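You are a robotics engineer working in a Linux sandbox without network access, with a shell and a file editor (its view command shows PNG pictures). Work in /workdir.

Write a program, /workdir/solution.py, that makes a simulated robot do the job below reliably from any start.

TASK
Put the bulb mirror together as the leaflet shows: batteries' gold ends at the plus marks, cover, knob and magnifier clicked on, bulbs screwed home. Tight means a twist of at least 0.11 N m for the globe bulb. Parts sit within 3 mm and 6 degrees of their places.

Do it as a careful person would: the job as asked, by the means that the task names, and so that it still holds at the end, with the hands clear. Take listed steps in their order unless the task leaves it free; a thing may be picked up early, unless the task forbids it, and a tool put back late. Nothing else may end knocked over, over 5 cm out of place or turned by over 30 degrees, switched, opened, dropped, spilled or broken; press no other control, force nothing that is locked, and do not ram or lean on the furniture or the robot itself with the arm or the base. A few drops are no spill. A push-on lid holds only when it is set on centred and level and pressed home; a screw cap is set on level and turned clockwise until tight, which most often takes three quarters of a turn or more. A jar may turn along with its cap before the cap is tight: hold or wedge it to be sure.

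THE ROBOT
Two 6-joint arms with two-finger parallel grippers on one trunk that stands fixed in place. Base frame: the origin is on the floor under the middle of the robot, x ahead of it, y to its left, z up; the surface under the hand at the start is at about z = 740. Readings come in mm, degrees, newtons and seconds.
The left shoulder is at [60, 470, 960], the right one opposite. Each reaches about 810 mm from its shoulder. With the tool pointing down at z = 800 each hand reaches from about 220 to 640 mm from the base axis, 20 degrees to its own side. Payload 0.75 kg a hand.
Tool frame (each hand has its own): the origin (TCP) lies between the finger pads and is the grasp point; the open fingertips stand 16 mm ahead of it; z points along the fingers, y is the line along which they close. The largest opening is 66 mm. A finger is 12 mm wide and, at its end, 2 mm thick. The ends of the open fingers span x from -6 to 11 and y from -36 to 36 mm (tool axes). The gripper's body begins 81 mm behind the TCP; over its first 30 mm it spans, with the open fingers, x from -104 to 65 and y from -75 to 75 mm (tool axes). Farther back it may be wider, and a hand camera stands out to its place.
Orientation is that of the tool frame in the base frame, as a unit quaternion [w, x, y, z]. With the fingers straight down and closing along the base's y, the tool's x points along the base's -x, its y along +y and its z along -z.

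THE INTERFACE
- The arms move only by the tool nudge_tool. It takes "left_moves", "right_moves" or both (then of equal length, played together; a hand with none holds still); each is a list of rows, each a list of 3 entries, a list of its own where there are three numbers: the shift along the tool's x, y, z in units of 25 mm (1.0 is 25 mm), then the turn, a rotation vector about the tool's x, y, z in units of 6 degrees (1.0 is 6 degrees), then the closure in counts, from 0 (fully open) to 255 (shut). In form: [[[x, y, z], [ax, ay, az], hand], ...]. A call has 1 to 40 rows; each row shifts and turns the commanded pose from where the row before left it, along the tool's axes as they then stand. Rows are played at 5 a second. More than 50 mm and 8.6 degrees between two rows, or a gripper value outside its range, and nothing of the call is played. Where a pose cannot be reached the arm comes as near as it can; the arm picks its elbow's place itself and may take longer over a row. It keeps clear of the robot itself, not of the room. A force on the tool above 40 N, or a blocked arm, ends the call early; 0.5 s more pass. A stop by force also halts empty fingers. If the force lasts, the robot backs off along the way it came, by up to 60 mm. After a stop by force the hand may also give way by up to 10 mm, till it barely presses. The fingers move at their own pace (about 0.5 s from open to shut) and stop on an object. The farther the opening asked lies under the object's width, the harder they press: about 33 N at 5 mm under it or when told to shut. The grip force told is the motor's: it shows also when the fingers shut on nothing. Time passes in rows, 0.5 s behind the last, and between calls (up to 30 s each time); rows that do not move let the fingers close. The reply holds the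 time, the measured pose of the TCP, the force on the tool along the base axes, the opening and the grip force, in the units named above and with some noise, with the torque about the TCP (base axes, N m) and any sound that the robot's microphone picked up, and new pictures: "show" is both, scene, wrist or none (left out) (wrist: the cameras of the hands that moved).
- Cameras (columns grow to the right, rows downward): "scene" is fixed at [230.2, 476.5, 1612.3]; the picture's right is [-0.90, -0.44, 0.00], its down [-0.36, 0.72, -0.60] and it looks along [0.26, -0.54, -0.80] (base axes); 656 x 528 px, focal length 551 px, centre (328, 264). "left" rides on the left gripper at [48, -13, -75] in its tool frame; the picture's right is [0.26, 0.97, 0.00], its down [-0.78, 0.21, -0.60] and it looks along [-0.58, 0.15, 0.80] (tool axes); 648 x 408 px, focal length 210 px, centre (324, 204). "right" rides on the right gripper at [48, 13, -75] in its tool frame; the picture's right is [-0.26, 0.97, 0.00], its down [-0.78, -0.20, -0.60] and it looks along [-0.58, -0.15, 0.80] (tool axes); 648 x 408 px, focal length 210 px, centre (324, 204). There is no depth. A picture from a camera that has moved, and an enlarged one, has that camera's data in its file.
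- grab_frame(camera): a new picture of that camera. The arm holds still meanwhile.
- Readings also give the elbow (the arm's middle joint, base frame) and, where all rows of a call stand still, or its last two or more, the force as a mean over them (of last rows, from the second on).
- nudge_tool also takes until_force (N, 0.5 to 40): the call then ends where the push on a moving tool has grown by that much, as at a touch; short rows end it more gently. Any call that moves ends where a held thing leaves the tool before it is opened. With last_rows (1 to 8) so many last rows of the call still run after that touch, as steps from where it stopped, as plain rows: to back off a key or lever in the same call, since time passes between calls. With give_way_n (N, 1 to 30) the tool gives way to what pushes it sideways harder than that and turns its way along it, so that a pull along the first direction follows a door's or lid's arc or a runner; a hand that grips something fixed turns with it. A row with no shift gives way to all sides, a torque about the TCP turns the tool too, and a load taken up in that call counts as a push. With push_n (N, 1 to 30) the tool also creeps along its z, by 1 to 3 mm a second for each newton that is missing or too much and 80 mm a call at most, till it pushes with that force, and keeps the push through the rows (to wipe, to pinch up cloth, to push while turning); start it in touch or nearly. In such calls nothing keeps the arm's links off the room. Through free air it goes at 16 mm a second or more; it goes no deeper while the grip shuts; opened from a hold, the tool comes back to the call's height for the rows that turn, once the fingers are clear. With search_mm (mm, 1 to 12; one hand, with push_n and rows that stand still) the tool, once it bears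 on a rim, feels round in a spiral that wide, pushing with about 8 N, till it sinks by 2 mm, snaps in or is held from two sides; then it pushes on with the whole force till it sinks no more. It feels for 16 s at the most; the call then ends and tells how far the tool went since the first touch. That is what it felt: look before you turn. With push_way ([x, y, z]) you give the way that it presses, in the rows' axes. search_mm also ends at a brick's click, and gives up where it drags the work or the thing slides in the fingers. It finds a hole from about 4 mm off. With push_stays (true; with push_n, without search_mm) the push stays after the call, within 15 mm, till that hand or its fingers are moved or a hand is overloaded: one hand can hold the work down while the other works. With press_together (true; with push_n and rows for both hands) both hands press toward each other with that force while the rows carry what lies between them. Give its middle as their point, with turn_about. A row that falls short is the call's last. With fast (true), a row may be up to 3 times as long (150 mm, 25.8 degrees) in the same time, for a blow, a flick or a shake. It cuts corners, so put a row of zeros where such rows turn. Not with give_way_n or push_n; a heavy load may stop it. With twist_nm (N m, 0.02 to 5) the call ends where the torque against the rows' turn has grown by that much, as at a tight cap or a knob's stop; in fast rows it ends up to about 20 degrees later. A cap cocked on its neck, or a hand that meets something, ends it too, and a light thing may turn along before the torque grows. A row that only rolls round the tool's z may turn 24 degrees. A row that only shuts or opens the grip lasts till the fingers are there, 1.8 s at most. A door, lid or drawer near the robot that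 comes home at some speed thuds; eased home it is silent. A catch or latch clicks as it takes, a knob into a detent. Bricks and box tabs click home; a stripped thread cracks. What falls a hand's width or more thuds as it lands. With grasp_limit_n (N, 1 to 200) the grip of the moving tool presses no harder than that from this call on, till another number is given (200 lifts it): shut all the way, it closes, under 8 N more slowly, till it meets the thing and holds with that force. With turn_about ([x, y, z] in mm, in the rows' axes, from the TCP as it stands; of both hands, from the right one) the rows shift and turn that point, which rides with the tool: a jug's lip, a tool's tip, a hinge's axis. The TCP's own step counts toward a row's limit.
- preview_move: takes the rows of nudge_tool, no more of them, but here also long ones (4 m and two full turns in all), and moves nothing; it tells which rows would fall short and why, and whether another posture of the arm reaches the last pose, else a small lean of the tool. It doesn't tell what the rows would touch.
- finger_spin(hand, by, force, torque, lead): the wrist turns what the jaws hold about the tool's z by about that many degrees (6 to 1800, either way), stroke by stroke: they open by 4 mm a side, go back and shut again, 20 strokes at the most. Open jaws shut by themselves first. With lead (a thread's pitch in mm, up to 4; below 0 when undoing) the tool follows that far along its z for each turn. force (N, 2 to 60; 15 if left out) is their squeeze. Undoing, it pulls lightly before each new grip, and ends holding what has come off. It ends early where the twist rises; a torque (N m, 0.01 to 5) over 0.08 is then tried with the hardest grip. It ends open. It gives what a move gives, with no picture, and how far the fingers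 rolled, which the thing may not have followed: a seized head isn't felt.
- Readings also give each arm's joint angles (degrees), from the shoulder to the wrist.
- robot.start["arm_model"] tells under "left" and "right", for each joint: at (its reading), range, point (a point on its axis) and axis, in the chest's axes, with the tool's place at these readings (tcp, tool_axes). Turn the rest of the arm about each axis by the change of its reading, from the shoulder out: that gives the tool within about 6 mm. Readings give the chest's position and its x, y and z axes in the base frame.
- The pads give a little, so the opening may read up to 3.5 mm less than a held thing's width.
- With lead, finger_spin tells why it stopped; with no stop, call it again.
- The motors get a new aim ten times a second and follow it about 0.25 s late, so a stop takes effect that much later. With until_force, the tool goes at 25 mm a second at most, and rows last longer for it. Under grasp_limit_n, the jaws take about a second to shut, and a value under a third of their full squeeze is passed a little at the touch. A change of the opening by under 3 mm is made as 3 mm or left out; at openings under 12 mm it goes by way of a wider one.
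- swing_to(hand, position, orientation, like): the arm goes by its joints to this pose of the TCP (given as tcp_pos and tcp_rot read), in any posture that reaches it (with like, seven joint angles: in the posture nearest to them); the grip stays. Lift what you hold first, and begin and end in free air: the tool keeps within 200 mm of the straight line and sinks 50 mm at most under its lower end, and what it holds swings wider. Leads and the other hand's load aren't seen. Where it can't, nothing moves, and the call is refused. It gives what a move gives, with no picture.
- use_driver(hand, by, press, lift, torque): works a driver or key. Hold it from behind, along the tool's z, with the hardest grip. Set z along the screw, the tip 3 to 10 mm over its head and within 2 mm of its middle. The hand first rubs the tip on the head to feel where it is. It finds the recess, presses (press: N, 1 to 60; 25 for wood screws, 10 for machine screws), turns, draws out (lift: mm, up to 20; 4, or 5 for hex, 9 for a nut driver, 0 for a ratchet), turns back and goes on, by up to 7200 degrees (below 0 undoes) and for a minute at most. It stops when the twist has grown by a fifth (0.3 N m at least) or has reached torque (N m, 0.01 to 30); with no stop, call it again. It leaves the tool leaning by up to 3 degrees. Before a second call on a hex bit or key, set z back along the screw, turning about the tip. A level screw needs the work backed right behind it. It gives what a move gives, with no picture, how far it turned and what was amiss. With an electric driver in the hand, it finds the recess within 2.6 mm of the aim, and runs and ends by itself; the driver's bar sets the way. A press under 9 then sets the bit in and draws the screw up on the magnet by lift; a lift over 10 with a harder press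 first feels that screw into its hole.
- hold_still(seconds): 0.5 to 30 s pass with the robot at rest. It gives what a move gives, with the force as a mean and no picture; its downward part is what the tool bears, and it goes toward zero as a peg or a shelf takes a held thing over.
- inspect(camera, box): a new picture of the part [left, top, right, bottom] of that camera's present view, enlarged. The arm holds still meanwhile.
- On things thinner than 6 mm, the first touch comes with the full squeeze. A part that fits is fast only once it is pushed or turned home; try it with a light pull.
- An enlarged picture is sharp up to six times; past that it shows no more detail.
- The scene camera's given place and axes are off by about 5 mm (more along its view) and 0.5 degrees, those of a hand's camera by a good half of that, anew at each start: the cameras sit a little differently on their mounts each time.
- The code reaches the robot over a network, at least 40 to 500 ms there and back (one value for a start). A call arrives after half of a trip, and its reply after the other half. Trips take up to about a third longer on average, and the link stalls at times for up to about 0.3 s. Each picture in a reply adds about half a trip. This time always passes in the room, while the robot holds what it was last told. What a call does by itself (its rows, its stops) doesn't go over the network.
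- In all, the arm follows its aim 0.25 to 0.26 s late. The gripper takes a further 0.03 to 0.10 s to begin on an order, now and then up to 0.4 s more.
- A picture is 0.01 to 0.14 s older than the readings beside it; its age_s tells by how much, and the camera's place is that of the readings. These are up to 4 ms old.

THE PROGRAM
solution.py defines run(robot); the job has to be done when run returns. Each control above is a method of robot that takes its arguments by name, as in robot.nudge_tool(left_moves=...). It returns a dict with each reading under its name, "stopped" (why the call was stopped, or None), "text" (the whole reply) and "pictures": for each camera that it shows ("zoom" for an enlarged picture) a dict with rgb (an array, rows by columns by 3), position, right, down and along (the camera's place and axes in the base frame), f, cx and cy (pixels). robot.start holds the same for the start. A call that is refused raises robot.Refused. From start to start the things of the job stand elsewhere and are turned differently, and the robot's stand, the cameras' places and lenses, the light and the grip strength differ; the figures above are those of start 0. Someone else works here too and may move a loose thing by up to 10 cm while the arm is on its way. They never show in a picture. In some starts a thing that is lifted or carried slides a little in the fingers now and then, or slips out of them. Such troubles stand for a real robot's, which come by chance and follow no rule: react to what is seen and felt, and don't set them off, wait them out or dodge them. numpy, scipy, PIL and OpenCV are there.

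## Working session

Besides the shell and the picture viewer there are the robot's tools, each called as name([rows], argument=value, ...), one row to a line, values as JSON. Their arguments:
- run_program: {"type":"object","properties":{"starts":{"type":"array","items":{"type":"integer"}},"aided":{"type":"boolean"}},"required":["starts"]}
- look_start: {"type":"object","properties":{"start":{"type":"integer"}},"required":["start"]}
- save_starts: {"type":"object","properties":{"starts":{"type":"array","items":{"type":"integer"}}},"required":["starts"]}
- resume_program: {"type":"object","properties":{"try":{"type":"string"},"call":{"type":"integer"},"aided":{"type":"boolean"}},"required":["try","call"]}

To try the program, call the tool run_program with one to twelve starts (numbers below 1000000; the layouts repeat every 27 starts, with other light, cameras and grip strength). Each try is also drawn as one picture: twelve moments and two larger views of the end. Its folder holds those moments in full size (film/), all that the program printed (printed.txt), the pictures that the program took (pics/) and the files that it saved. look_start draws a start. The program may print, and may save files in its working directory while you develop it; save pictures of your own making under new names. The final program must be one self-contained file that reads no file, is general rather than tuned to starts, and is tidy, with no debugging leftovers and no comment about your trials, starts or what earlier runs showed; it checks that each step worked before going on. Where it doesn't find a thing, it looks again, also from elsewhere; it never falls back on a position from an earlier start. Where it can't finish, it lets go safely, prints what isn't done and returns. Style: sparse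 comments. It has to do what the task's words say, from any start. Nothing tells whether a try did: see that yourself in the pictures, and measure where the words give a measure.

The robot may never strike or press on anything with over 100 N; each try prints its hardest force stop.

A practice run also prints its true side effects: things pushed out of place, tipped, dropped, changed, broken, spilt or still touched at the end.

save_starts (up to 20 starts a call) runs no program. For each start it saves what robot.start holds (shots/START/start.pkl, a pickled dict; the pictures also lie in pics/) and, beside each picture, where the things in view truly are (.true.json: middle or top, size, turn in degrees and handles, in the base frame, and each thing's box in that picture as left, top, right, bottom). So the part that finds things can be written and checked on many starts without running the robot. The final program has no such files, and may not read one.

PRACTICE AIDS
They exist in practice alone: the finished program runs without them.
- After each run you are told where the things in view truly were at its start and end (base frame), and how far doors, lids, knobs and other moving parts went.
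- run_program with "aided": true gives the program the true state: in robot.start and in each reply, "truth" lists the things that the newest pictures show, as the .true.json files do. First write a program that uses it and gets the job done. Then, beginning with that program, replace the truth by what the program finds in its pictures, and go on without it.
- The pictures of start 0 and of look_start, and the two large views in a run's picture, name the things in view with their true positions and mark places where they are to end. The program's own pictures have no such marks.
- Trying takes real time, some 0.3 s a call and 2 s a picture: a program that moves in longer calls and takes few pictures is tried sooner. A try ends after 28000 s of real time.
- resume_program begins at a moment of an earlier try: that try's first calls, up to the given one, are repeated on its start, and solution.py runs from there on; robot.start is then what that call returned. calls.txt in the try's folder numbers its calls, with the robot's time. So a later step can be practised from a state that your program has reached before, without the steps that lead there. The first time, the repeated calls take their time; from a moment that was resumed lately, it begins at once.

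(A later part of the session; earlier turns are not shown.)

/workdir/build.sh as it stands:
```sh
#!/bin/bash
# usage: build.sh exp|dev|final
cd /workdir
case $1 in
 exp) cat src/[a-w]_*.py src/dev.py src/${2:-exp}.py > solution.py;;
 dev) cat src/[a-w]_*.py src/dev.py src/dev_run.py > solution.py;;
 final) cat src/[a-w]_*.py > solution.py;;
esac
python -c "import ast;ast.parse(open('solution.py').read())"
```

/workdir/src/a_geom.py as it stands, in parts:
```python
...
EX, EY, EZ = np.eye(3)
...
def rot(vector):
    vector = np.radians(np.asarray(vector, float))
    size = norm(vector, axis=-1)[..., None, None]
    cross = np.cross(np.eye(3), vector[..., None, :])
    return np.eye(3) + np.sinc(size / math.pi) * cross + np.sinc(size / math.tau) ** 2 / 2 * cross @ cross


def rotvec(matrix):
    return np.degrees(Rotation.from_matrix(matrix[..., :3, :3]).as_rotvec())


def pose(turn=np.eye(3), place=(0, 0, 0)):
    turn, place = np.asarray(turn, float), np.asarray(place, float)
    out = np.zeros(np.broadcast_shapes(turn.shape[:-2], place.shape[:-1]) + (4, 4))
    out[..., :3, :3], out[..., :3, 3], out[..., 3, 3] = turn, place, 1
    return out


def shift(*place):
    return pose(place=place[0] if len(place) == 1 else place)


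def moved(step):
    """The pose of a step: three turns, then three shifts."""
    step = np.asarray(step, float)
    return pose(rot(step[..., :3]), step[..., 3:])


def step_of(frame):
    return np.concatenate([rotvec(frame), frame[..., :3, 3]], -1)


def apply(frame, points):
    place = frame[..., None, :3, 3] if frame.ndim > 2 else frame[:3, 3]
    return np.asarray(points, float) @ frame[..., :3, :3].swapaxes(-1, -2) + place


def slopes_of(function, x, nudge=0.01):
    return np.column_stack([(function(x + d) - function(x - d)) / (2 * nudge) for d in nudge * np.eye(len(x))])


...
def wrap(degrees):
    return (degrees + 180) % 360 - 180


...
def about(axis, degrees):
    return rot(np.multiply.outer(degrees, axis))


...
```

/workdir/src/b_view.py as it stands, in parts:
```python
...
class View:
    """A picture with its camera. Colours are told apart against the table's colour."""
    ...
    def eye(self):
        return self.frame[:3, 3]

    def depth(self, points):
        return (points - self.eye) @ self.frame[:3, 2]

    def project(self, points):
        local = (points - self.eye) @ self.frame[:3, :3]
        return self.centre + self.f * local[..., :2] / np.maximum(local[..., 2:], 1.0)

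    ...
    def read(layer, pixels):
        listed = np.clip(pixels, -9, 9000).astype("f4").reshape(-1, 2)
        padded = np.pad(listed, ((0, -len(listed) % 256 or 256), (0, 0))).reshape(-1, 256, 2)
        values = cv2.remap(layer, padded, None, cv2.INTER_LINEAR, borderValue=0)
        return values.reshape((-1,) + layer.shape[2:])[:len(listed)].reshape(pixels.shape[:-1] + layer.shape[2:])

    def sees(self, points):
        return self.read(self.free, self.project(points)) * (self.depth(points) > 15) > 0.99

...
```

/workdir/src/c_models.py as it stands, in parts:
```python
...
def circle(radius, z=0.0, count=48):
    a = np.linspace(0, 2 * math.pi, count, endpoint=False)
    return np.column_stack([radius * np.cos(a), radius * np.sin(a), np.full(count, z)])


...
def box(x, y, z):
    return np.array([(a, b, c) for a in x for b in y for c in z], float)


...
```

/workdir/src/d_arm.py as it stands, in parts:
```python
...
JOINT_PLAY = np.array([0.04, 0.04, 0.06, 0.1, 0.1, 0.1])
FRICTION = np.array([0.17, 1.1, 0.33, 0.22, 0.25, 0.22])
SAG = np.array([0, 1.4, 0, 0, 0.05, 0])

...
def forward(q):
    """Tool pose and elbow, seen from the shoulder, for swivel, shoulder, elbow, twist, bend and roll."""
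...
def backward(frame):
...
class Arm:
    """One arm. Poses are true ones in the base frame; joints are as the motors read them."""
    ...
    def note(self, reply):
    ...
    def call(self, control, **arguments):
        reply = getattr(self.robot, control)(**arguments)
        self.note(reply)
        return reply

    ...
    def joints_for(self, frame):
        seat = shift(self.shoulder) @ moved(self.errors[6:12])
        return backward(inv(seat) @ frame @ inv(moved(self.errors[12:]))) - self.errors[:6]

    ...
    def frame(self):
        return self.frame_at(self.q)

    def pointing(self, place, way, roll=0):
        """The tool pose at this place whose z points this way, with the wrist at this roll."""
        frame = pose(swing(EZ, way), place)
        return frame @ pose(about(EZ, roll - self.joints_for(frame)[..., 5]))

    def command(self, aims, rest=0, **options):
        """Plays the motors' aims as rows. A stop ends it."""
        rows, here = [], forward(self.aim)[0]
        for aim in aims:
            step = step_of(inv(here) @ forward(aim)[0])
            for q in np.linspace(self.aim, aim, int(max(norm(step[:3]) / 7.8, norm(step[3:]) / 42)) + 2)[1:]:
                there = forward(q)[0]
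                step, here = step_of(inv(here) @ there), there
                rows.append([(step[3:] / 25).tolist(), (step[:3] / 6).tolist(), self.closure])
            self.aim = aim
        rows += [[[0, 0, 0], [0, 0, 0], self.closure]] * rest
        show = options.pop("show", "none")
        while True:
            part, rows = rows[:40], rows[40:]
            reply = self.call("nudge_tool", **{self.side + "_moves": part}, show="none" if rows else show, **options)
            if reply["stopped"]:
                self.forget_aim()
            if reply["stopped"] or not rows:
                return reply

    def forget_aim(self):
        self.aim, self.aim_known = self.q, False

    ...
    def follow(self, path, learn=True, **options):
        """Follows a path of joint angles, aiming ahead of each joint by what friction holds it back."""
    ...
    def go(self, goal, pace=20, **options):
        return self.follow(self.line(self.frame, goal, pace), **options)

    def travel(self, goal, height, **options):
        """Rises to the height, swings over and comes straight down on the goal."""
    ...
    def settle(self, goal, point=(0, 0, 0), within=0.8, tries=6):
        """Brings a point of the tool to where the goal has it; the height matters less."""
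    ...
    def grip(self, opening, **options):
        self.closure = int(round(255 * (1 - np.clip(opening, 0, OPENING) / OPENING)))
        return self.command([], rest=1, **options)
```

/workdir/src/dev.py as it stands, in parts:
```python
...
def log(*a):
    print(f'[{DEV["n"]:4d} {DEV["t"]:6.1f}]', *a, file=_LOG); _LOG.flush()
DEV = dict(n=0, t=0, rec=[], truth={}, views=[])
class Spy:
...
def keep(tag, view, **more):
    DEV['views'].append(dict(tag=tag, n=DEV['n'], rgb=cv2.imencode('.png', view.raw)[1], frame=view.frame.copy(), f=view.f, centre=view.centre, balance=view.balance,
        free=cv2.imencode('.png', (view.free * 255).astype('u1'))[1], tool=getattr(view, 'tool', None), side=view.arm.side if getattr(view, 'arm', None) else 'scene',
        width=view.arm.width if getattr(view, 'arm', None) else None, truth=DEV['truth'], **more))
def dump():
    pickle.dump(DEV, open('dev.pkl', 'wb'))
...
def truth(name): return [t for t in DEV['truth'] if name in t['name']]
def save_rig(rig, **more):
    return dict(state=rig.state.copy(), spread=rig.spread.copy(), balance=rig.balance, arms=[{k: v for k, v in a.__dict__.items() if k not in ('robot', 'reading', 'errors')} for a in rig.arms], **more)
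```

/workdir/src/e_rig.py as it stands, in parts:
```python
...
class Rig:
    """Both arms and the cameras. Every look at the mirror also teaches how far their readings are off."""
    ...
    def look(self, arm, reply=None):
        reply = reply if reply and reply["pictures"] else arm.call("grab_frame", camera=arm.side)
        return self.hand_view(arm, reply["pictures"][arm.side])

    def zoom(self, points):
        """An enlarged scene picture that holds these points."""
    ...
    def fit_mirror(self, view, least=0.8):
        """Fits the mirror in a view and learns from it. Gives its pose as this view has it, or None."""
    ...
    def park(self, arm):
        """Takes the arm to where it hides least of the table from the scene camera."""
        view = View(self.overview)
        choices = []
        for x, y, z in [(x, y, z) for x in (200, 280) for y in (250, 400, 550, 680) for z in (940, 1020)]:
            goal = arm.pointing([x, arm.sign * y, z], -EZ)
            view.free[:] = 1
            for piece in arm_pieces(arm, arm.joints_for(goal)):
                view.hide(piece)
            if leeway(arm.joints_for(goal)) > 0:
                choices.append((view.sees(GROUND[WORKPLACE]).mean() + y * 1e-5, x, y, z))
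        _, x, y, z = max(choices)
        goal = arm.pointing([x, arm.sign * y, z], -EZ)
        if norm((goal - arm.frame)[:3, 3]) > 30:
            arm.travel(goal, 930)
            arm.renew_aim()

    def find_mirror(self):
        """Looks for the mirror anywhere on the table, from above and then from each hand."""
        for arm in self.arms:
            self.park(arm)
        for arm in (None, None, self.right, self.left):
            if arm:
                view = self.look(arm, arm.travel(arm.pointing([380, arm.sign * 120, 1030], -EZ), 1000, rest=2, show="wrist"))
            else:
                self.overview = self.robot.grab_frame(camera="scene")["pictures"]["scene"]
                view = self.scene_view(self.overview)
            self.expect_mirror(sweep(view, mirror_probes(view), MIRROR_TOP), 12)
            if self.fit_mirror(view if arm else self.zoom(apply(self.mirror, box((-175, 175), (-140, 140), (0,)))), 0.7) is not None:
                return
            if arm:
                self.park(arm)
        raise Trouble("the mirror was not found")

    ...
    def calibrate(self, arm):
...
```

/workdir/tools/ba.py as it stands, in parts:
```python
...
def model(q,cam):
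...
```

View /tmp/a.png

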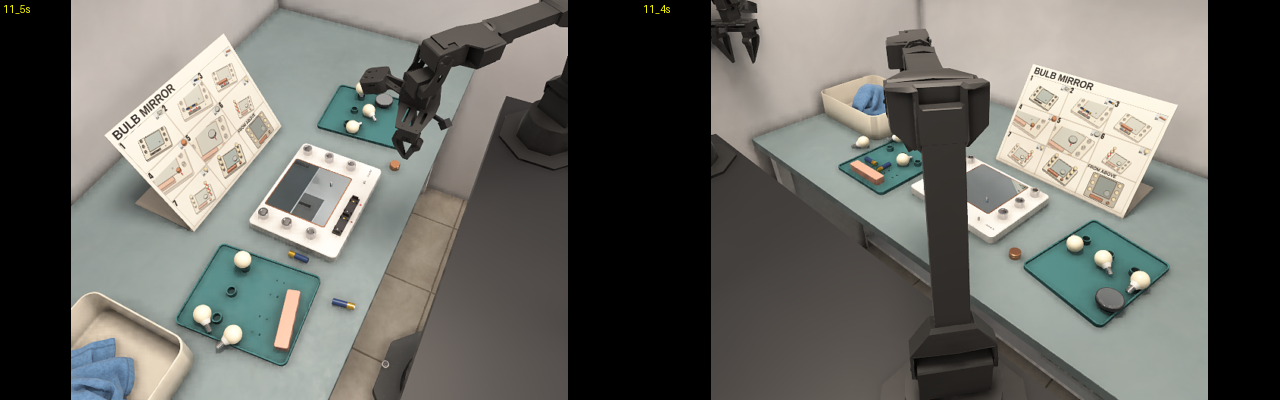

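```bash
cd /workdir
sed -i 's/for y in (250, 400, 550, 680) for z/for y in (240, 330, 420, 510) for z/' src/e_rig.py; ./build.sh exp
```

```text
(no output)
```

run_program(starts=[0,23], aided=true)

```text
start 0: the program ran to its end; ended at 191 s after 98 calls; force stops 0; side effects: none; picture: runs/013_start0/film.png
truly, at the start (base frame, mm): bulb mirror middle [525.0, -100.0, 762.0], turned -90.0 degrees; battery middle [347.0, 133.0, 747.0], turned -170.0 degrees; battery middle [491.0, 73.0, 747.0], turned 1.0 degrees; battery cover middle [437.0, 219.0, 756.0], turned 106.0 degrees; dimmer knob middle [386.0, -294.0, 748.0], turned -58.0 degrees; round magnifier middle [506.0, -521.0, 755.0], turned 7.0 degrees; globe bulb middle [526.0, 309.0, 762.0], turned 63.0 degrees; globe bulb middle [595.0, 297.0, 760.0], turned 105.0 degrees; globe bulb middle [587.0, 152.0, 775.0], turned -85.0 degrees; globe bulb middle [543.0, -378.0, 760.0], turned -85.0 degrees; globe bulb middle [521.0, -449.0, 760.0], turned -173.0 degrees; globe bulb middle [580.0, -515.0, 775.0], turned -85.0 degrees; battery tray middle [536.0, 213.0, 749.0], turned -85.0 degrees
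truly, at the end (base frame, mm): bulb mirror middle [525.0, -100.0, 762.0], turned -90.0 degrees; battery middle [347.0, 133.0, 747.0], turned -170.0 degrees; battery middle [491.0, 73.0, 747.0], turned 1.0 degrees; battery cover middle [437.0, 219.0, 756.0], turned 106.0 degrees; dimmer knob middle [386.0, -294.0, 748.0], turned -58.0 degrees; round magnifier middle [506.0, -521.0, 755.0], turned 7.0 degrees; globe bulb middle [526.0, 309.0, 762.0], turned 63.0 degrees; globe bulb middle [595.0, 297.0, 760.0], turned 105.0 degrees; globe bulb middle [587.0, 152.0, 775.0], turned -85.0 degrees; globe bulb middle [543.0, -378.0, 760.0], turned -85.0 degrees; globe bulb middle [521.0, -449.0, 760.0], turned -173.0 degrees; globe bulb middle [580.0, -515.0, 775.0], turned -85.0 degrees; bulb tray middle [530.0, -454.0, 749.0], turned -85.0 degrees; battery tray middle [536.0, 213.0, 749.0], turned -85.0 degrees; blue pyjama top middle [693.0, 529.0, 776.0], its own corners (two of the hem, then the upper outer ends) [[614.0, 525.0, 745.0], [686.0, 533.0, 745.0], [742.0, 431.0, 745.0], [638.0, 606.0, 745.0]], the middle of its top edge [777.0, 506.0, 749.0], 20% lying open

start 23: the program ran to its end; ended at 45 s after 18 calls; force stops 0; side effects: none; picture: runs/013_start23/film.png
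truly, at the start (base frame, mm): bulb mirror middle [562.0, -91.0, 762.0], turned -93.0 degrees; battery middle [469.0, 260.0, 752.0], turned -90.0 degrees; battery middle [475.0, 207.0, 752.0], turned -177.0 degrees; battery cover middle [420.0, 215.0, 756.0], turned -90.0 degrees; dimmer knob middle [448.0, -296.0, 748.0], turned 138.0 degrees; round magnifier middle [461.0, -519.0, 755.0], turned 118.0 degrees; globe bulb middle [511.0, 372.0, 755.0], turned 111.0 degrees; globe bulb middle [610.0, 308.0, 761.0], turned -158.0 degrees; globe bulb middle [542.0, 185.0, 760.0], turned 92.0 degrees; globe bulb middle [565.0, -380.0, 760.0], turned -10.0 degrees; globe bulb middle [549.0, -466.0, 760.0], turned -83.0 degrees; globe bulb middle [538.0, -541.0, 760.0], turned 179.0 degrees; battery tray middle [515.0, 215.0, 749.0], turned -90.0 degrees
truly, at the end (base frame, mm): bulb mirror middle [562.0, -91.0, 762.0], turned -93.0 degrees; battery middle [469.0, 260.0, 752.0], turned -90.0 degrees; battery middle [475.0, 207.0, 752.0], turned -177.0 degrees; battery cover middle [420.0, 215.0, 756.0], turned -90.0 degrees; dimmer knob middle [448.0, -296.0, 748.0], turned 138.0 degrees; round magnifier middle [461.0, -519.0, 755.0], turned 118.0 degrees; globe bulb middle [511.0, 372.0, 755.0], turned 111.0 degrees; globe bulb middle [610.0, 308.0, 761.0], turned -158.0 degrees; globe bulb middle [542.0, 185.0, 760.0], turned 92.0 degrees; globe bulb middle [565.0, -380.0, 760.0], turned -10.0 degrees; globe bulb middle [549.0, -466.0, 760.0], turned -83.0 degrees; globe bulb middle [538.0, -541.0, 760.0], turned 179.0 degrees; battery tray middle [515.0, 215.0, 749.0], turned -90.0 degrees; bulb tray middle [541.0, -451.0, 749.0], turned -99.0 degrees
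Traceback (most recent call last):
  File "solution.py", line 861, in run
    arm.travel(shift(0, 0, 15) @ goal, 900); out = []
    ~~~~~~~~~~^^^^^^^^^^^^^^^^^^^^^^^^^^^^^
  File "solution.py", line 608, in travel
    reply = self.follow(path, learn=False, **options)
  File "solution.py", line 582, in follow
    reply = self.command(aims, **options)
  File "solution.py", line 555, in command
    reply = self.call("nudge_tool", **{self.side + "_moves": part}, show="none" if rows else show, **options)
  File "solution.py", line 520, in call
    reply = getattr(self.robot, control)(**arguments)
  File "solution.py", line 822, in f
    r = getattr(s.r, name)(**k); DEV['n'] += 1; DEV['t'] = r.get('time_s', DEV['t'])
Refused: row 1 steps farther than a row can; nothing moved
```

```bash
cd /workdir; cut -c1-250 runs/013_start0/log.txt; for s in 23; do grep -v settle runs/013_start$s/log.txt | grep -E "fit_m|Error|Trouble|text" | cut -c1-170; done
```

```text
[   0    0.0] {'scene': array([0.94, 1.  , 1.  ], dtype=float32), 'right': array([0.94, 1.  , 0.97], dtype=float32), 'left': array([0.96, 1.  , 0.95], dtype=float32)}
[   6    9.0] fit_mirror scene share 0.91 hits 501 innov [-0.45 -0.13  0.   -0.64  1.73 -2.48] resid [-0.01 -0.   -0.   -0.01  0.    0.01] M [ 525.85 -103.06  -90.11]
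[   6    9.0] truth [{'name': 'bulb mirror', 'centre': [525.0, -100.0, 762.0], 'size': [300.0, 236.0, 44.0], 'yaw': -90.0, 'tilt': 0, 'foot_top_z': [740.0, 784.0]}]
[   7   15.1] fit_mirror left share 0.96 hits 286 innov [ -2.7    0.08   3.09 -15.52  -1.    -6.35] resid [-0.04  0.05  0.03 -0.16 -0.09  0.13] M [ 526.95 -102.53  -89.94]
[   8   18.2] fit_mirror left share 0.89 hits 295 innov [-0.04 -0.21 -0.09  0.49 -1.79 -0.14] resid [ 0.   -0.05 -0.04  0.23 -0.46  0.05] M [ 526.72 -101.31  -90.03]
[   9   25.2] fit_mirror left share 0.84 hits 331 innov [ 0.18 -0.2  -0.06  0.67  0.38  0.83] resid [ 0.02 -0.02 -0.01  0.1   0.09  0.17] M [ 526.75 -100.83  -90.07]
[  10   31.0] fit_mirror left share 0.91 hits 343 innov [-0.02 -0.19  0.04  0.44 -0.14  0.71] resid [-0.   -0.11  0.05  0.24  0.05  0.51] M [ 526.84 -100.61  -90.1 ]
[  11   35.8] fit_mirror left share 0.87 hits 286 innov [-0.05  0.07 -0.06  0.06 -0.93 -0.29] resid [-0.02  0.04 -0.02  0.03 -0.49 -0.12] M [ 526.78 -100.59  -90.11]
[  12   39.7] fit_mirror left share 0.94 hits 315 innov [ 0.2  -0.13  0.06 -0.5   0.12  0.18] resid [ 0.11 -0.09  0.05 -0.13  0.19  0.16] M [ 526.72 -100.07  -90.15]
[  12   39.7] left errors [-0.73 -0.21 -0.61  2.28 -1.99  1.74  0.03 -0.06 -0.04 -0.95 -1.15 -0.13  0.   -0.05  0.11  0.28  0.09  0.01] mount [ 0.03  0.01  0.13  0.34  0.89 -3.23]
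[  24   59.7] settle [-0.   1.2 -1.8] [-0.1  1.2 -2.2] [-0.6  0.  -0.4] [-0.9  1.5 -1.3] [-0.9  1.7 -1.3] [ 0.5 -0.5  0.8] [-1.   0.3 -1.8] [-0.9  1.2 -2.7] [-0.2 -0.2 -0.2]
[  24   59.7] [ 0.13 -0.49  0.5   0.28  0.2  -0.01] [-0.26 -2.61 -0.13 -0.06 -0.27 -0.1 ]
[  34   73.7] settle [-1.   0.3  0.9] [-2.   0.8 -1.4] [-1.6  1.1 -1.1] [-0.3  0.9 -0.7] [ 0.3  0.5 -0.2] [-1.6  2.1 -0.6] [-1.   1.3 -1.9] [-0.5  2.2 -2.2] [-0.7  0.5 -2. ]
[  34   73.7] [ 0.13 -0.22  0.91  0.26  0.36 -0.04] [-0.26 -2.61  0.08  0.15  0.   -0.04]
[  44   86.3] settle [-0.3  2.4 -5.1] [ 0.2  0.6 -2.7] [-0.2  0.1 -0.5] [-1.1  1.6 -4. ] [-0.3  1.2 -1.7] [ 0.  -0.2  1.4] [-0.  -0.2  0.1] [-1.3  1.2 -4.2] [ 0.5 -0.  -1.4]
[  44   86.3] [ 0.13 -0.54  0.91  0.26  0.38 -0.04] [-0.26 -2.84  0.11 -0.03 -0.11 -0.16]
[  46   98.3] fit_mirror right share 0.98 hits 312 innov [-3.06  1.22 -1.79  2.37 -9.96 -3.24] resid [-0.03 -0.01 -0.01  0.02 -0.04  0.01] M [527.93 -99.8  -90.1 ]
[  47  101.5] fit_mirror right share 0.92 hits 264 innov [-0.01  0.11  0.15  0.57 -0.96  0.02] resid [-0.03  0.07  0.09  0.17 -0.21  0.14] M [ 528.22 -100.42  -90.05]
[  48  106.0] fit_mirror right share 0.83 hits 335 innov [-0.28  0.14  0.03  0.24  0.01  0.04] resid [-0.03  0.01  0.    0.05  0.09  0.06] M [ 528.48 -100.72  -90.03]
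[  49  112.3] fit_mirror right share 0.93 hits 357 innov [ 0.05  0.    0.09 -0.27  0.36  0.06] resid [ 0.04 -0.    0.07 -0.14  0.22  0.03] M [ 528.6  -100.72  -90.02]
[  50  116.3] fit_mirror right share 0.87 hits 316 innov [-0.17 -0.02  0.03  0.16 -0.56 -0.36] resid [-0.08 -0.01  0.01  0.07 -0.24 -0.14] M [ 528.83 -100.7   -90.  ]
[  51  120.0] fit_mirror right share 0.89 hits 343 innov [ 0.03 -0.1   0.12  0.11 -0.71 -0.42] resid [ 0.02 -0.07  0.1   0.05 -0.44 -0.27] M [ 528.59 -100.72  -90.02]
[  51  120.0] right errors [ 0.86 -0.01 -0.1  -2.87 -1.42 -0.4  -0.14 -0.13  0.05 -1.14  1.97 -0.27 -0.07 -0.03 -0.03  0.25  0.03 -0.16] mount [ 0.01  0.09 -0.02 -1.34  0.09  0.37]
[  63  142.2] settle [-0.4  0.  -1.2] [ 0.1 -0.9 -1.9] [-0.3 -0.6 -1.2] [-1.2  0.8  0.5] [-0.2  0.2  0.7] [-1.2 -1.7 -1.5] [-0.9 -1.5 -2.8] [ 0.7 -1.  -0.1] [-0.4 -0.9 -0.7]
[  63  142.2] [ 0.24 -0.41  0.38 -0.05  0.13  0.43] [-0.17 -2.59 -0.11 -0.14 -0.36  0.08]
[  73  155.8] settle [ 0.  -2.3 -0.5] [-0.6  0.4 -0.4] [-0.1 -0.6  0.2] [-0.3 -1.5 -1.2] [ 0.2 -1.  -1.7] [-0.1 -1.4 -1.7] [-0.8 -0.8  0.1] [-0.9 -0.6 -1. ] [-0.4 -0.6 -0.5]
[  73  155.8] [ 0.17 -0.28  0.66 -0.04  0.13  0.26] [-0.04 -2.59  0.13  0.   -0.06  0.11]
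[  83  171.4] settle [0.3 0.5 0.4] [-0.7 -0.7 -0.2] [-0.8 -0.6  0.2] [-0.1 -0.4 -0.8] [ 0.5  0.2 -0.7] [-0.1  0.1 -0.2] [-0.4 -0.5  0.2] [-0.6 -0.4 -0.2] [ 0.5 -0.1 -2.1]
[  83  171.4] [ 0.17 -0.31  0.85 -0.04  0.35  0.48] [-0.04 -2.53  0.03 -0.2  -0.29  0.09]
[  95  189.5] widths [60.0, 49.9, 40.0, 29.9, 20.0, 9.9, 0.0, 9.9, 29.9, 49.9, 66.1]
[  98  189.5] M [ 528.59 -100.72  -90.02] scene [ 0.08 -0.36  0.29 -1.19  0.27 -2.07]
[   6    6.8] fit_mirror scene share 0.01 hits 1 innov [-0.01  0.   -0.17 -0.02 -1.21  0.09] resid None M [ 450.   40. -130.]
[   8    6.8] fit_mirror scene share 0.01 hits 1 innov [ 0.   -0.    0.05  0.    0.26 -0.02] resid None M [ 450.   35. -130.]
[   9   12.6] fit_mirror right share 0.97 hits 278 innov [-1.43  1.17 -3.21  1.64 -5.61  6.93] resid [-0.06 -0.03 -0.01 -0.01 -0.06  0.14] M [558.04 -92.47 -92.42]
[  10   19.1] fit_mirror left share 0.96 hits 330 innov [ 1.76  2.25 -3.86 -1.54  6.13 -1.44] resid [ 0.01 -0.01 -0.03 -0.01  0.   -0.03] M [560.62 -97.26 -94.18]
[  11   22.6] fit_mirror left share 0.91 hits 289 innov [-0.38  0.03  0.15 -0.59 -0.78 -1.01] resid [-0.07  0.01  0.05 -0.14 -0.18 -0.22] M [560.84 -97.2  -93.83]
[  12   26.8] fit_mirror left share 0.88 hits 356 innov [ 0.64 -0.55  0.19 -1.12 -0.21  1.77] resid [ 0.02 -0.01 -0.   -0.02 -0.18 -0.12] M [560.12 -95.51 -92.91]
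[  13   32.9] fit_mirror left share 0.82 hits 316 innov [-0.03  0.02  0.15 -0.53  0.42  0.13] resid [-0.02  0.01  0.09 -0.33  0.22  0.11] M [560.16 -95.53 -92.9 ]
[  14   39.4] fit_mirror left share 0.93 hits 342 innov [-0.11  0.09 -0.02 -0.24 -0.53  0.03] resid [-0.06  0.04 -0.02 -0.07 -0.31  0.15] M [560.23 -95.64 -92.9 ]
[  15   42.8] fit_mirror left share 0.86 hits 293 innov [ 0.   -0.16  0.2  -0.7   0.65  0.69] resid [-0.03 -0.1   0.12 -0.34  0.27  0.31] M [560.17 -95.57 -92.92]
[  16   44.5]    text: nudge_tool left hand out of reach, approached as far as the arm can: row 1 (row 1: the arm would meet the other arm; short by 11.0 mm and 0.0 degre
```

```bash
cd /workdir; cat > tools/dv.py <<'E'
import pickle,glob,sys,time
for f in sorted(glob.glob('/workdir/src/[a-w]_*.py')): exec(compile(open(f).read(),f,'exec'))
np.set_printoptions(precision=2,suppress=True,linewidth=200)
def load(run):
    d=pickle.load(open(glob.glob(f'/workdir/runs/{run}/dev.pkl')[0],'rb')); return d
def mk(e):
    v=View(dict(rgb=cv2.imdecode(e['rgb'],1),f=e['f'],cx=e['centre'][0]+.5,cy=e['centre'][1]+.5),e['frame'],e['balance'])
    v.free=(cv2.imdecode(e['free'],0)/255).astype('f4'); v.tool=e['tool']; v.e=e; return v
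def canvas(v,scale=1,dim=True):
    im=v.raw.copy()
    if dim: im[v.free==0]=im[v.free==0]//2+np.array([0,0,50],'u1')
    return cv2.resize(im,None,fx=scale,fy=scale,interpolation=cv2.INTER_CUBIC)
def dots(im,v,P,col=(255,0,255),scale=1,r=12):
    for u,s in zip(v.project(P),v.sees(P)):
        if s: cv2.circle(im,tuple((((u+.5)*scale-.5)*16).astype(int)),r,col,-1,16,4)
def draw(im,v,model,T,col=(255,0,255),scale=1):
    for P,W,st in model(v,T):
        if len(P): dots(im,v,P,col,scale)
    return im
def crop(im,v,p,mm,size=260,scale=1):
    u=(v.project(np.array(p,float))+.5)*scale; r=mm*v.f/max(v.depth(np.array(p,float)),20)*scale; k=size/(2*r)
    return cv2.warpAffine(im,np.array([[k,0,size/2-k*u[0]],[0,k,size/2-k*u[1]]]),(size,size),flags=cv2.INTER_CUBIC)
def label(im,t):
    im=np.ascontiguousarray(im); cv2.putText(im,str(t),(3,12),0,.42,(0,0,0),3); cv2.putText(im,str(t),(3,12),0,.42,(255,255,0),1); return im
def sheet(ims,cols,out='/tmp/a.png',scale=1):
    h=max(i.shape[0] for i in ims); w=max(i.shape[1] for i in ims); M=np.zeros((h*((len(ims)+cols-1)//cols),w*cols,3),'u1')
    for k,i in enumerate(ims): M[k//cols*h:k//cols*h+i.shape[0],k%cols*w:k%cols*w+i.shape[1]]=i
    if scale!=1: M=cv2.resize(M,None,fx=scale,fy=scale,interpolation=cv2.INTER_AREA)
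    cv2.imwrite(out,M[...,::-1])
E
python - <<'E'
exec(open('tools/dv.py').read())
d=load('013_start0'); ims=[label(canvas(mk(e)),e['tag']) for e in d['views'] if e['tag']!='mirror']
import glob
ims+= [cv2.imread(sorted(glob.glob('runs/013_start23/pics/*scene.png'))[1])[...,::-1]]+[canvas(mk(load('013_start23')['views'][0]))]
sheet(ims,3,scale=.8)
E
```

```text
(no output)
```

View /tmp/a.png

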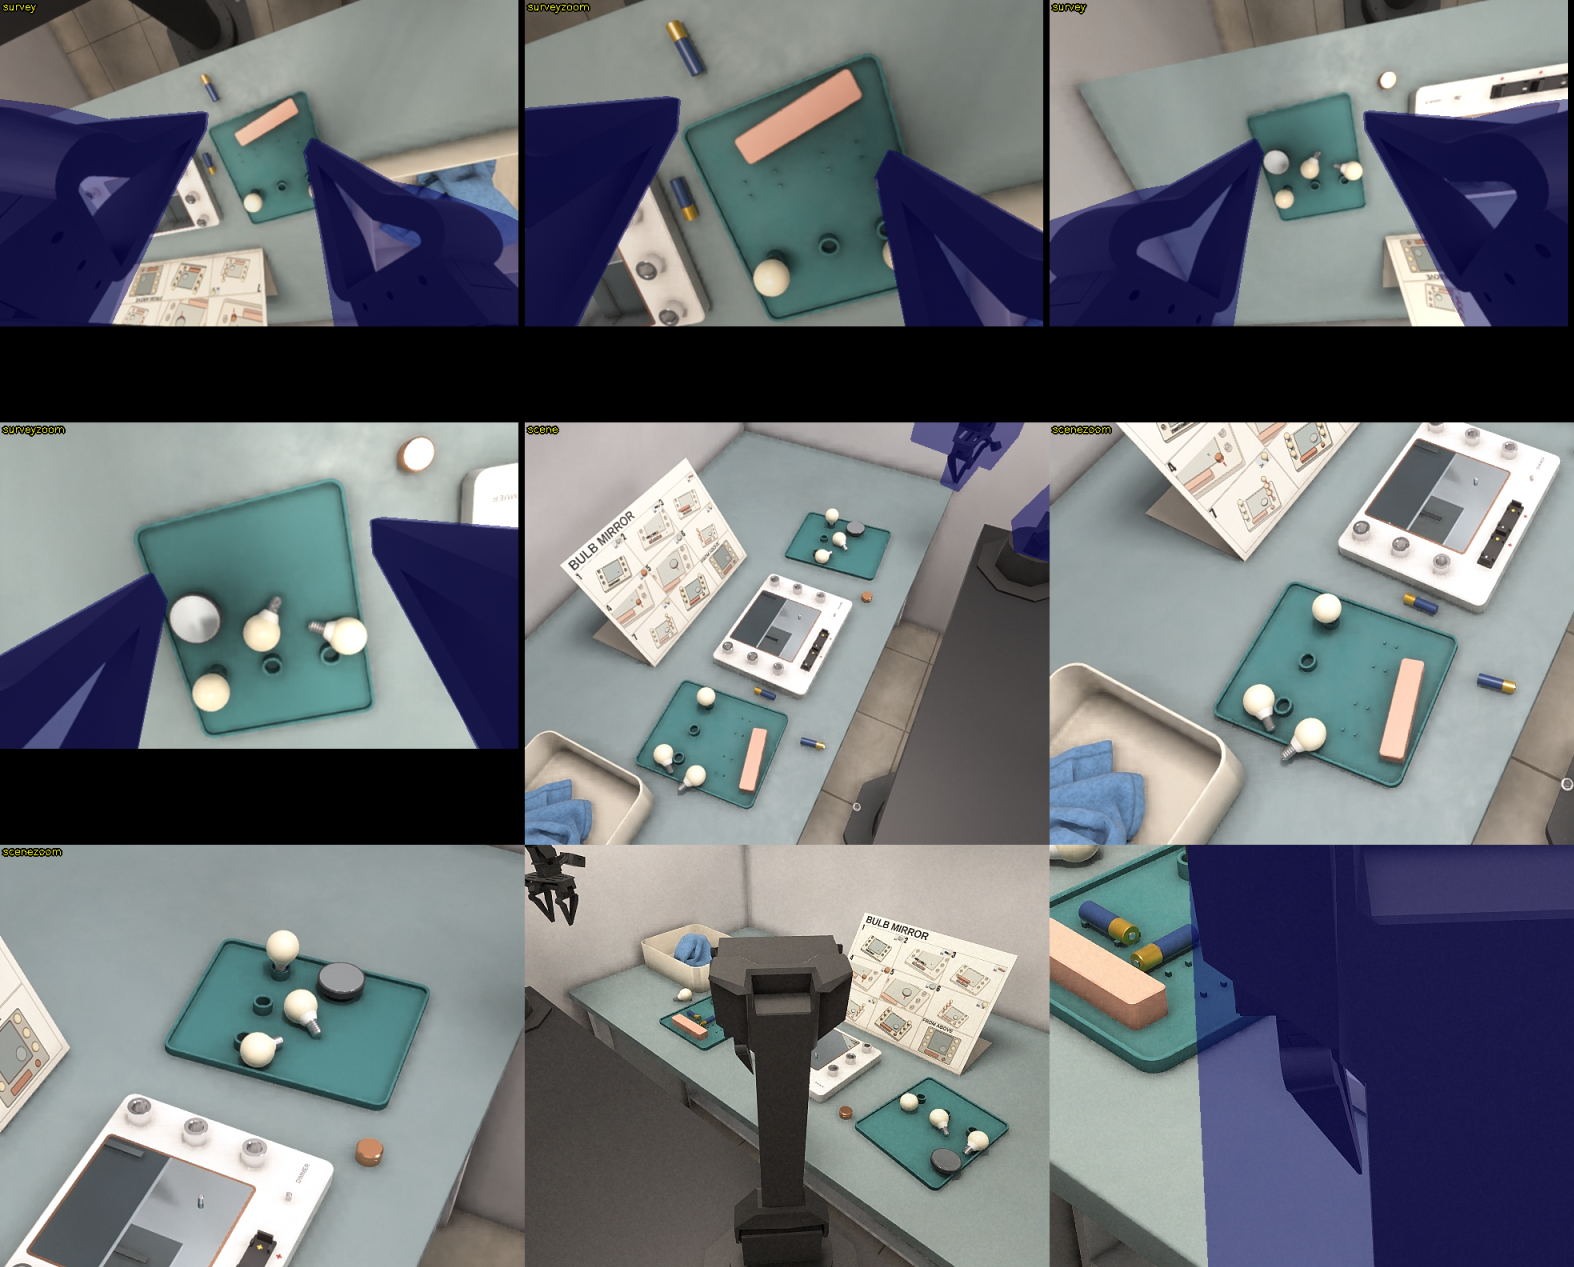

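```bash
cd /workdir; cat > tools/stiff.py <<'E'
exec(open('tools/dv.py').read())
d=load(sys.argv[1]); start=pickle.load(open('shots/0/start.pkl','rb'))
class R: pass
r=R(); r.start=start
arms={h:Arm(r,h) for h in ('left','right')}; cmd={}; data={h:[] for h in arms}
for n,name,k,rep in d['rec']:
    if name=='swing_to':
        h=k['hand']; w,*x=k['orientation']; cmd[h]=pose(Rotation.from_quat([*x,w]).as_matrix(),np.array(k['position'])-arms[h].shoulder)
    elif name=='nudge_tool':
        h='left' if 'left_moves' in k else 'right'
        if h not in cmd: continue
        for row in k[h+'_moves']: cmd[h]=cmd[h]@moved(np.r_[np.array(row[1])*6,np.array(row[0])*25])
        if rep['stopped']: del cmd[h]; continue
        a=arms[h]; a.note(rep); T=forward(a.q)[0]
        J=slopes_of(lambda q: np.r_[(forward(q)[0]-T)[:3,3]/1000,np.radians(rotvec(forward(q)[0][:3,:3]@T[:3,:3].T))],a.q)*180/np.pi
        tau=J.T@np.r_[a.read('wrist_force'),a.read('wrist_torque')]
        data[h].append(np.r_[backward(cmd[h])-a.q,tau,a.q])
for h,D in data.items():
    D=np.array(D); print(h,len(D))
    for j in range(6):
        A=np.column_stack([D[:,j],np.ones(len(D))]); c=np.linalg.lstsq(A,D[:,6+j],rcond=None)[0]
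        print(j,'tau = %.2f*e + %.2f'%tuple(c),'sd %.3f'%np.std(D[:,6+j]-A@c),'e range',np.percentile(D[:,j],[5,25,50,75,95]))
E
python tools/stiff.py 013_start0
```

```text
left 49
0 tau = -0.50*e + -0.10 sd 0.262 e range [-0.37 -0.24 -0.09  0.01  0.1 ]
1 tau = -0.11*e + -0.18 sd 0.580 e range [-2.92 -1.37 -0.76 -0.33 -0.1 ]
2 tau = -1.29*e + 0.66 sd 0.915 e range [-0.25  0.1   0.44  0.7   1.14]
3 tau = -0.04*e + -0.02 sd 0.120 e range [-0.14  0.    0.06  0.19  0.47]
4 tau = 0.16*e + -0.06 sd 0.830 e range [-0.54 -0.12  0.02  0.41  0.46]
5 tau = -0.01*e + -0.01 sd 0.023 e range [-0.63 -0.38 -0.16  0.    0.23]
right 38
0 tau = 0.24*e + 0.04 sd 0.283 e range [-0.1  -0.    0.04  0.08  0.18]
1 tau = -0.25*e + -0.34 sd 0.558 e range [-2.72 -1.31 -0.45 -0.27 -0.08]
2 tau = -1.43*e + 0.41 sd 0.698 e range [-0.52 -0.09  0.22  0.52  1.29]
3 tau = -0.11*e + 0.02 sd 0.095 e range [-0.35 -0.18 -0.06  0.04  0.18]
4 tau = 0.83*e + 0.17 sd 0.629 e range [-0.68 -0.41 -0.18  0.07  0.37]
5 tau = -0.01*e + 0.00 sd 0.021 e range [-0.39  0.03  0.24  0.39  0.55]
```

```bash
cd /workdir; python - <<'E'
s=open('src/d_arm.py').read()
s=s.replace("FRICTION = np.array([0.17, 1.1, 0.33, 0.22, 0.25, 0.22])\nSAG = np.array([0, 1.4, 0, 0, 0.05, 0])","FRICTION = np.array([0.15, 1.15, 0.4, 0.15, 0.27, 0.25])\nSAG = np.array([0, 1.5, -0.3, 0, 0.03, 0])")
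old=s[s.index("        rows, here = [], forward(self.aim)[0]"):s.index("        rows += [[[0, 0, 0]")]
new='''        rows = []
        for aim in aims:
            for count in range(1, 60):
                frames = forward(np.linspace(self.aim, aim, count + 1))[0]
                steps = step_of(inv(frames[:-1]) @ frames[1:])
                if norm(steps[:, :3], axis=1).max() < 8.4 and norm(steps[:, 3:], axis=1).max() < 48:
                    break
            rows += [[(step[3:] / 25).tolist(), (step[:3] / 6).tolist(), self.closure] for step in steps]
            self.aim = aim
'''
s=s.replace(old,new)
s=s.replace('''            if reply["stopped"]:
                self.forget_aim()
''','''            if reply["stopped"] or "out of reach" in reply["text"]:
                self.forget_aim()
''')
open('src/d_arm.py','w').write(s)
s=open('src/e_rig.py').read()
s=s.replace('''            if self.fit_mirror(view if arm else self.zoom(apply(self.mirror, box((-175, 175), (-140, 140), (0,)))), 0.7) is not None:
                return
            if arm:
                self.park(arm)
''','''            found = self.fit_mirror(view if arm else self.zoom(apply(self.mirror, box((-175, 175), (-140, 140), (0,)))), 0.7)
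            if arm:
                self.park(arm)
            if found is not None:
                return
''').replace("for arm in (None, None, self.right, self.left):","for arm in (None, self.right, self.left):")
open('src/e_rig.py','w').write(s)
E
cat >> src/dev.py <<'E'
def pin(rig):
    t = truth('mirror')[0]; H = np.eye(45)[42:]; z = np.r_[t['centre'][:2], t['yaw']] - rig.state[42:]; z[2] = wrap(z[2])
    K = rig.spread @ H.T @ inv(H @ rig.spread @ H.T + np.eye(3) * .1); rig.state += K @ z; rig.spread -= K @ H @ rig.spread
def show_truth(*names):
    for n in names:
        for t in truth(n): log('   truth', t['name'], t['centre'], t['yaw'], t['tilt'], t['foot_top_z'], {k: v for k, v in t.items() if k not in ('name', 'centre', 'yaw', 'tilt', 'foot_top_z', 'size', 'box')})
def status(arm, ref, tag=''):
    log(tag, 'off', (arm.frame - ref)[:3, 3].round(1), 'rot', rotvec(arm.frame[:3, :3] @ ref[:3, :3].T).round(1), 'F', arm.read('wrist_force'), 'T', arm.read('wrist_torque'), 'w', arm.width, 'g', arm.read('finger_force'), 'e', arm.aim - arm.q)
    DEV.setdefault('status', []).append((tag, arm.side, arm.q.copy(), arm.aim.copy(), arm.read('wrist_force'), arm.read('wrist_torque')))
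E
cat > src/exp.py <<'E'
def snap(rig, arm, tag, reply=None, **k):
    v = rig.look(arm, reply); keep(tag, v, **k); return v
def xpick(rig, arm, G, name, opening=66):
    snap(rig, arm, name + ' hover', arm.travel(shift(0, 0, 75) @ G, 880, rest=2, show='wrist'))
    arm.grip(opening)
    snap(rig, arm, name + ' low', arm.go(shift(0, 0, 30) @ G, rest=2, show='wrist'))
    arm.go(shift(0, 0, 6) @ G); arm.settle(G, tries=3); status(arm, G, 'grasp')
    arm.grip(0); status(arm, G, 'shut')
    snap(rig, arm, name + ' held', arm.go(shift(0, 0, 50) @ arm.frame, rest=2, show='wrist')); show_truth(name); status(arm, G, 'lifted')
def xseat(rig, arm, S, name, above, depths, offset=(0, 0, 0)):
    S = shift(offset) @ S
    v = snap(rig, arm, name + ' over', arm.travel(shift(0, 0, above + 25) @ S, 870, rest=2, show='wrist')); rig.fit_mirror(v)
    arm.settle(shift(0, 0, above) @ S); status(arm, S, 'above'); v = snap(rig, arm, name + ' above'); rig.fit_mirror(v); show_truth(name)
    for d in depths:
        arm.follow([arm.joints_for(shift(0, 0, d) @ S)], learn=False); status(arm, S, 'd%+d' % d)
    snap(rig, arm, name + ' pressed'); show_truth(name)
    arm.follow([arm.q], learn=False); status(arm, S, 'relax')
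def xleave(rig, arm, name, opening):
    arm.grip(opening); here = arm.frame
    snap(rig, arm, name + ' left', arm.go(shift(0, 0, 50) @ here, rest=2, show='wrist')); show_truth(name, 'mirror')
def run(robot):
    robot = Spy(robot)
    try:
        rig = Rig(robot); rig.find_mirror(); tr = {t['name'] + str(t['centre'][:2]): t for t in robot.start['truth']}
        for arm in rig.arms:
            rig.calibrate(arm)
            if arm is rig.left: rig.park(arm)
        pin(rig); DEV['rig'] = save_rig(rig); log('CALIBRATED'); arm = rig.right; M = rig.mirror
        xpick(rig, arm, arm.pointing([386, -294, 740 + 20], -EZ, 0), 'knob')
        xseat(rig, arm, arm.pointing(apply(M, [85, -92, 20]), -EZ, 0), 'knob', 12, [9, 6, 3, 0, -4, -8, -12, -16, -20, -25, -30])
        xleave(rig, arm, 'knob', 45)
        arm.grip(66)
        xpick(rig, arm, arm.pointing([506, -521, 745 + 23], -EZ, 0), 'magnifier')
        xseat(rig, arm, arm.pointing(apply(M, [44, -16, 23]), -EZ, 0), 'magnifier', 12, [9, 6, 3, 0, -4, -8, -12, -16, -20, -25, -30])
        xleave(rig, arm, 'magnifier', 66)
        way = rot([0, -25, 0]) @ -EZ
        xpick(rig, arm, arm.pointing([580, -515, 787], way, 0), 'bulb')
        S = arm.pointing(apply(M, [118, 25, 42 + 3]), about(EZ, 25) @ way, 0)
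        xseat(rig, arm, S, 'bulb', 20, [16, 13, 10, 7, 4, 1, -2, -5])
        xleave(rig, arm, 'bulb', 55)
        G = arm.pointing(apply(M, [118, 25, 52]), -EZ, 0)
        snap(rig, arm, 'bulb regrasp', arm.travel(shift(0, 0, 40) @ G, 860, rest=2, show='wrist')); show_truth('bulb')
        arm.go(shift(0, 0, 6) @ G); arm.settle(G); status(arm, G, 'regrasp'); DEV['rig2'] = save_rig(rig); log('REGRASP')
        for k in range(5):
            r = arm.call('finger_spin', hand='right', by=360, force=15, torque=0.14, lead=2.8); status(arm, G, 'spin'); snap(rig, arm, 'spun'); show_truth('bulb')
    except Exception:
        log(traceback.format_exc()); print(traceback.format_exc())
    dump()
E
./build.sh exp
```

```text
(no output)
```

run_program(starts=[0], aided=true)

```text
start 0: the program ran to its end; ended at 222 s after 121 calls; force stops 2, the hardest at 44 N; side effects: none; picture: runs/014_start0/film.png
truly, at the start (base frame, mm): bulb mirror middle [525.0, -100.0, 762.0], turned -90.0 degrees; battery middle [347.0, 133.0, 747.0], turned -170.0 degrees; battery middle [491.0, 73.0, 747.0], turned 1.0 degrees; battery cover middle [437.0, 219.0, 756.0], turned 106.0 degrees; dimmer knob middle [386.0, -294.0, 748.0], turned -58.0 degrees; round magnifier middle [506.0, -521.0, 755.0], turned 7.0 degrees; globe bulb middle [526.0, 309.0, 762.0], turned 63.0 degrees; globe bulb middle [595.0, 297.0, 760.0], turned 105.0 degrees; globe bulb middle [587.0, 152.0, 775.0], turned -85.0 degrees; globe bulb middle [543.0, -378.0, 760.0], turned -85.0 degrees; globe bulb middle [521.0, -449.0, 760.0], turned -173.0 degrees; globe bulb middle [580.0, -515.0, 775.0], turned -85.0 degrees; battery tray middle [536.0, 213.0, 749.0], turned -85.0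 degrees
truly, at the end (base frame, mm): bulb mirror middle [525.0, -100.0, 762.0], turned -90.0 degrees; battery middle [347.0, 133.0, 747.0], turned -170.0 degrees; battery middle [491.0, 73.0, 747.0], turned 1.0 degrees; battery cover middle [437.0, 219.0, 756.0], turned 106.0 degrees; dimmer knob middle [433.0, -185.0, 775.0], turned -36.0 degrees; round magnifier middle [509.0, -144.0, 777.0], turned 50.0 degrees; globe bulb middle [526.0, 309.0, 762.0], turned 63.0 degrees; globe bulb middle [595.0, 297.0, 760.0], turned 105.0 degrees; globe bulb middle [587.0, 152.0, 775.0], turned -85.0 degrees; globe bulb middle [543.0, -378.0, 760.0], turned -85.0 degrees; globe bulb middle [521.0, -449.0, 760.0], turned -173.0 degrees; globe bulb middle [514.0, -230.0, 781.0], turned 155.0 degrees; bulb tray middle [530.0, -454.0, 749.0], turned -85.0 degrees; mirror leaflet middle [846.0, -89.0, 873.0], turned -91.0 degrees; battery tray middle [536.0, 213.0, 749.0], turned -85.0 degrees
```

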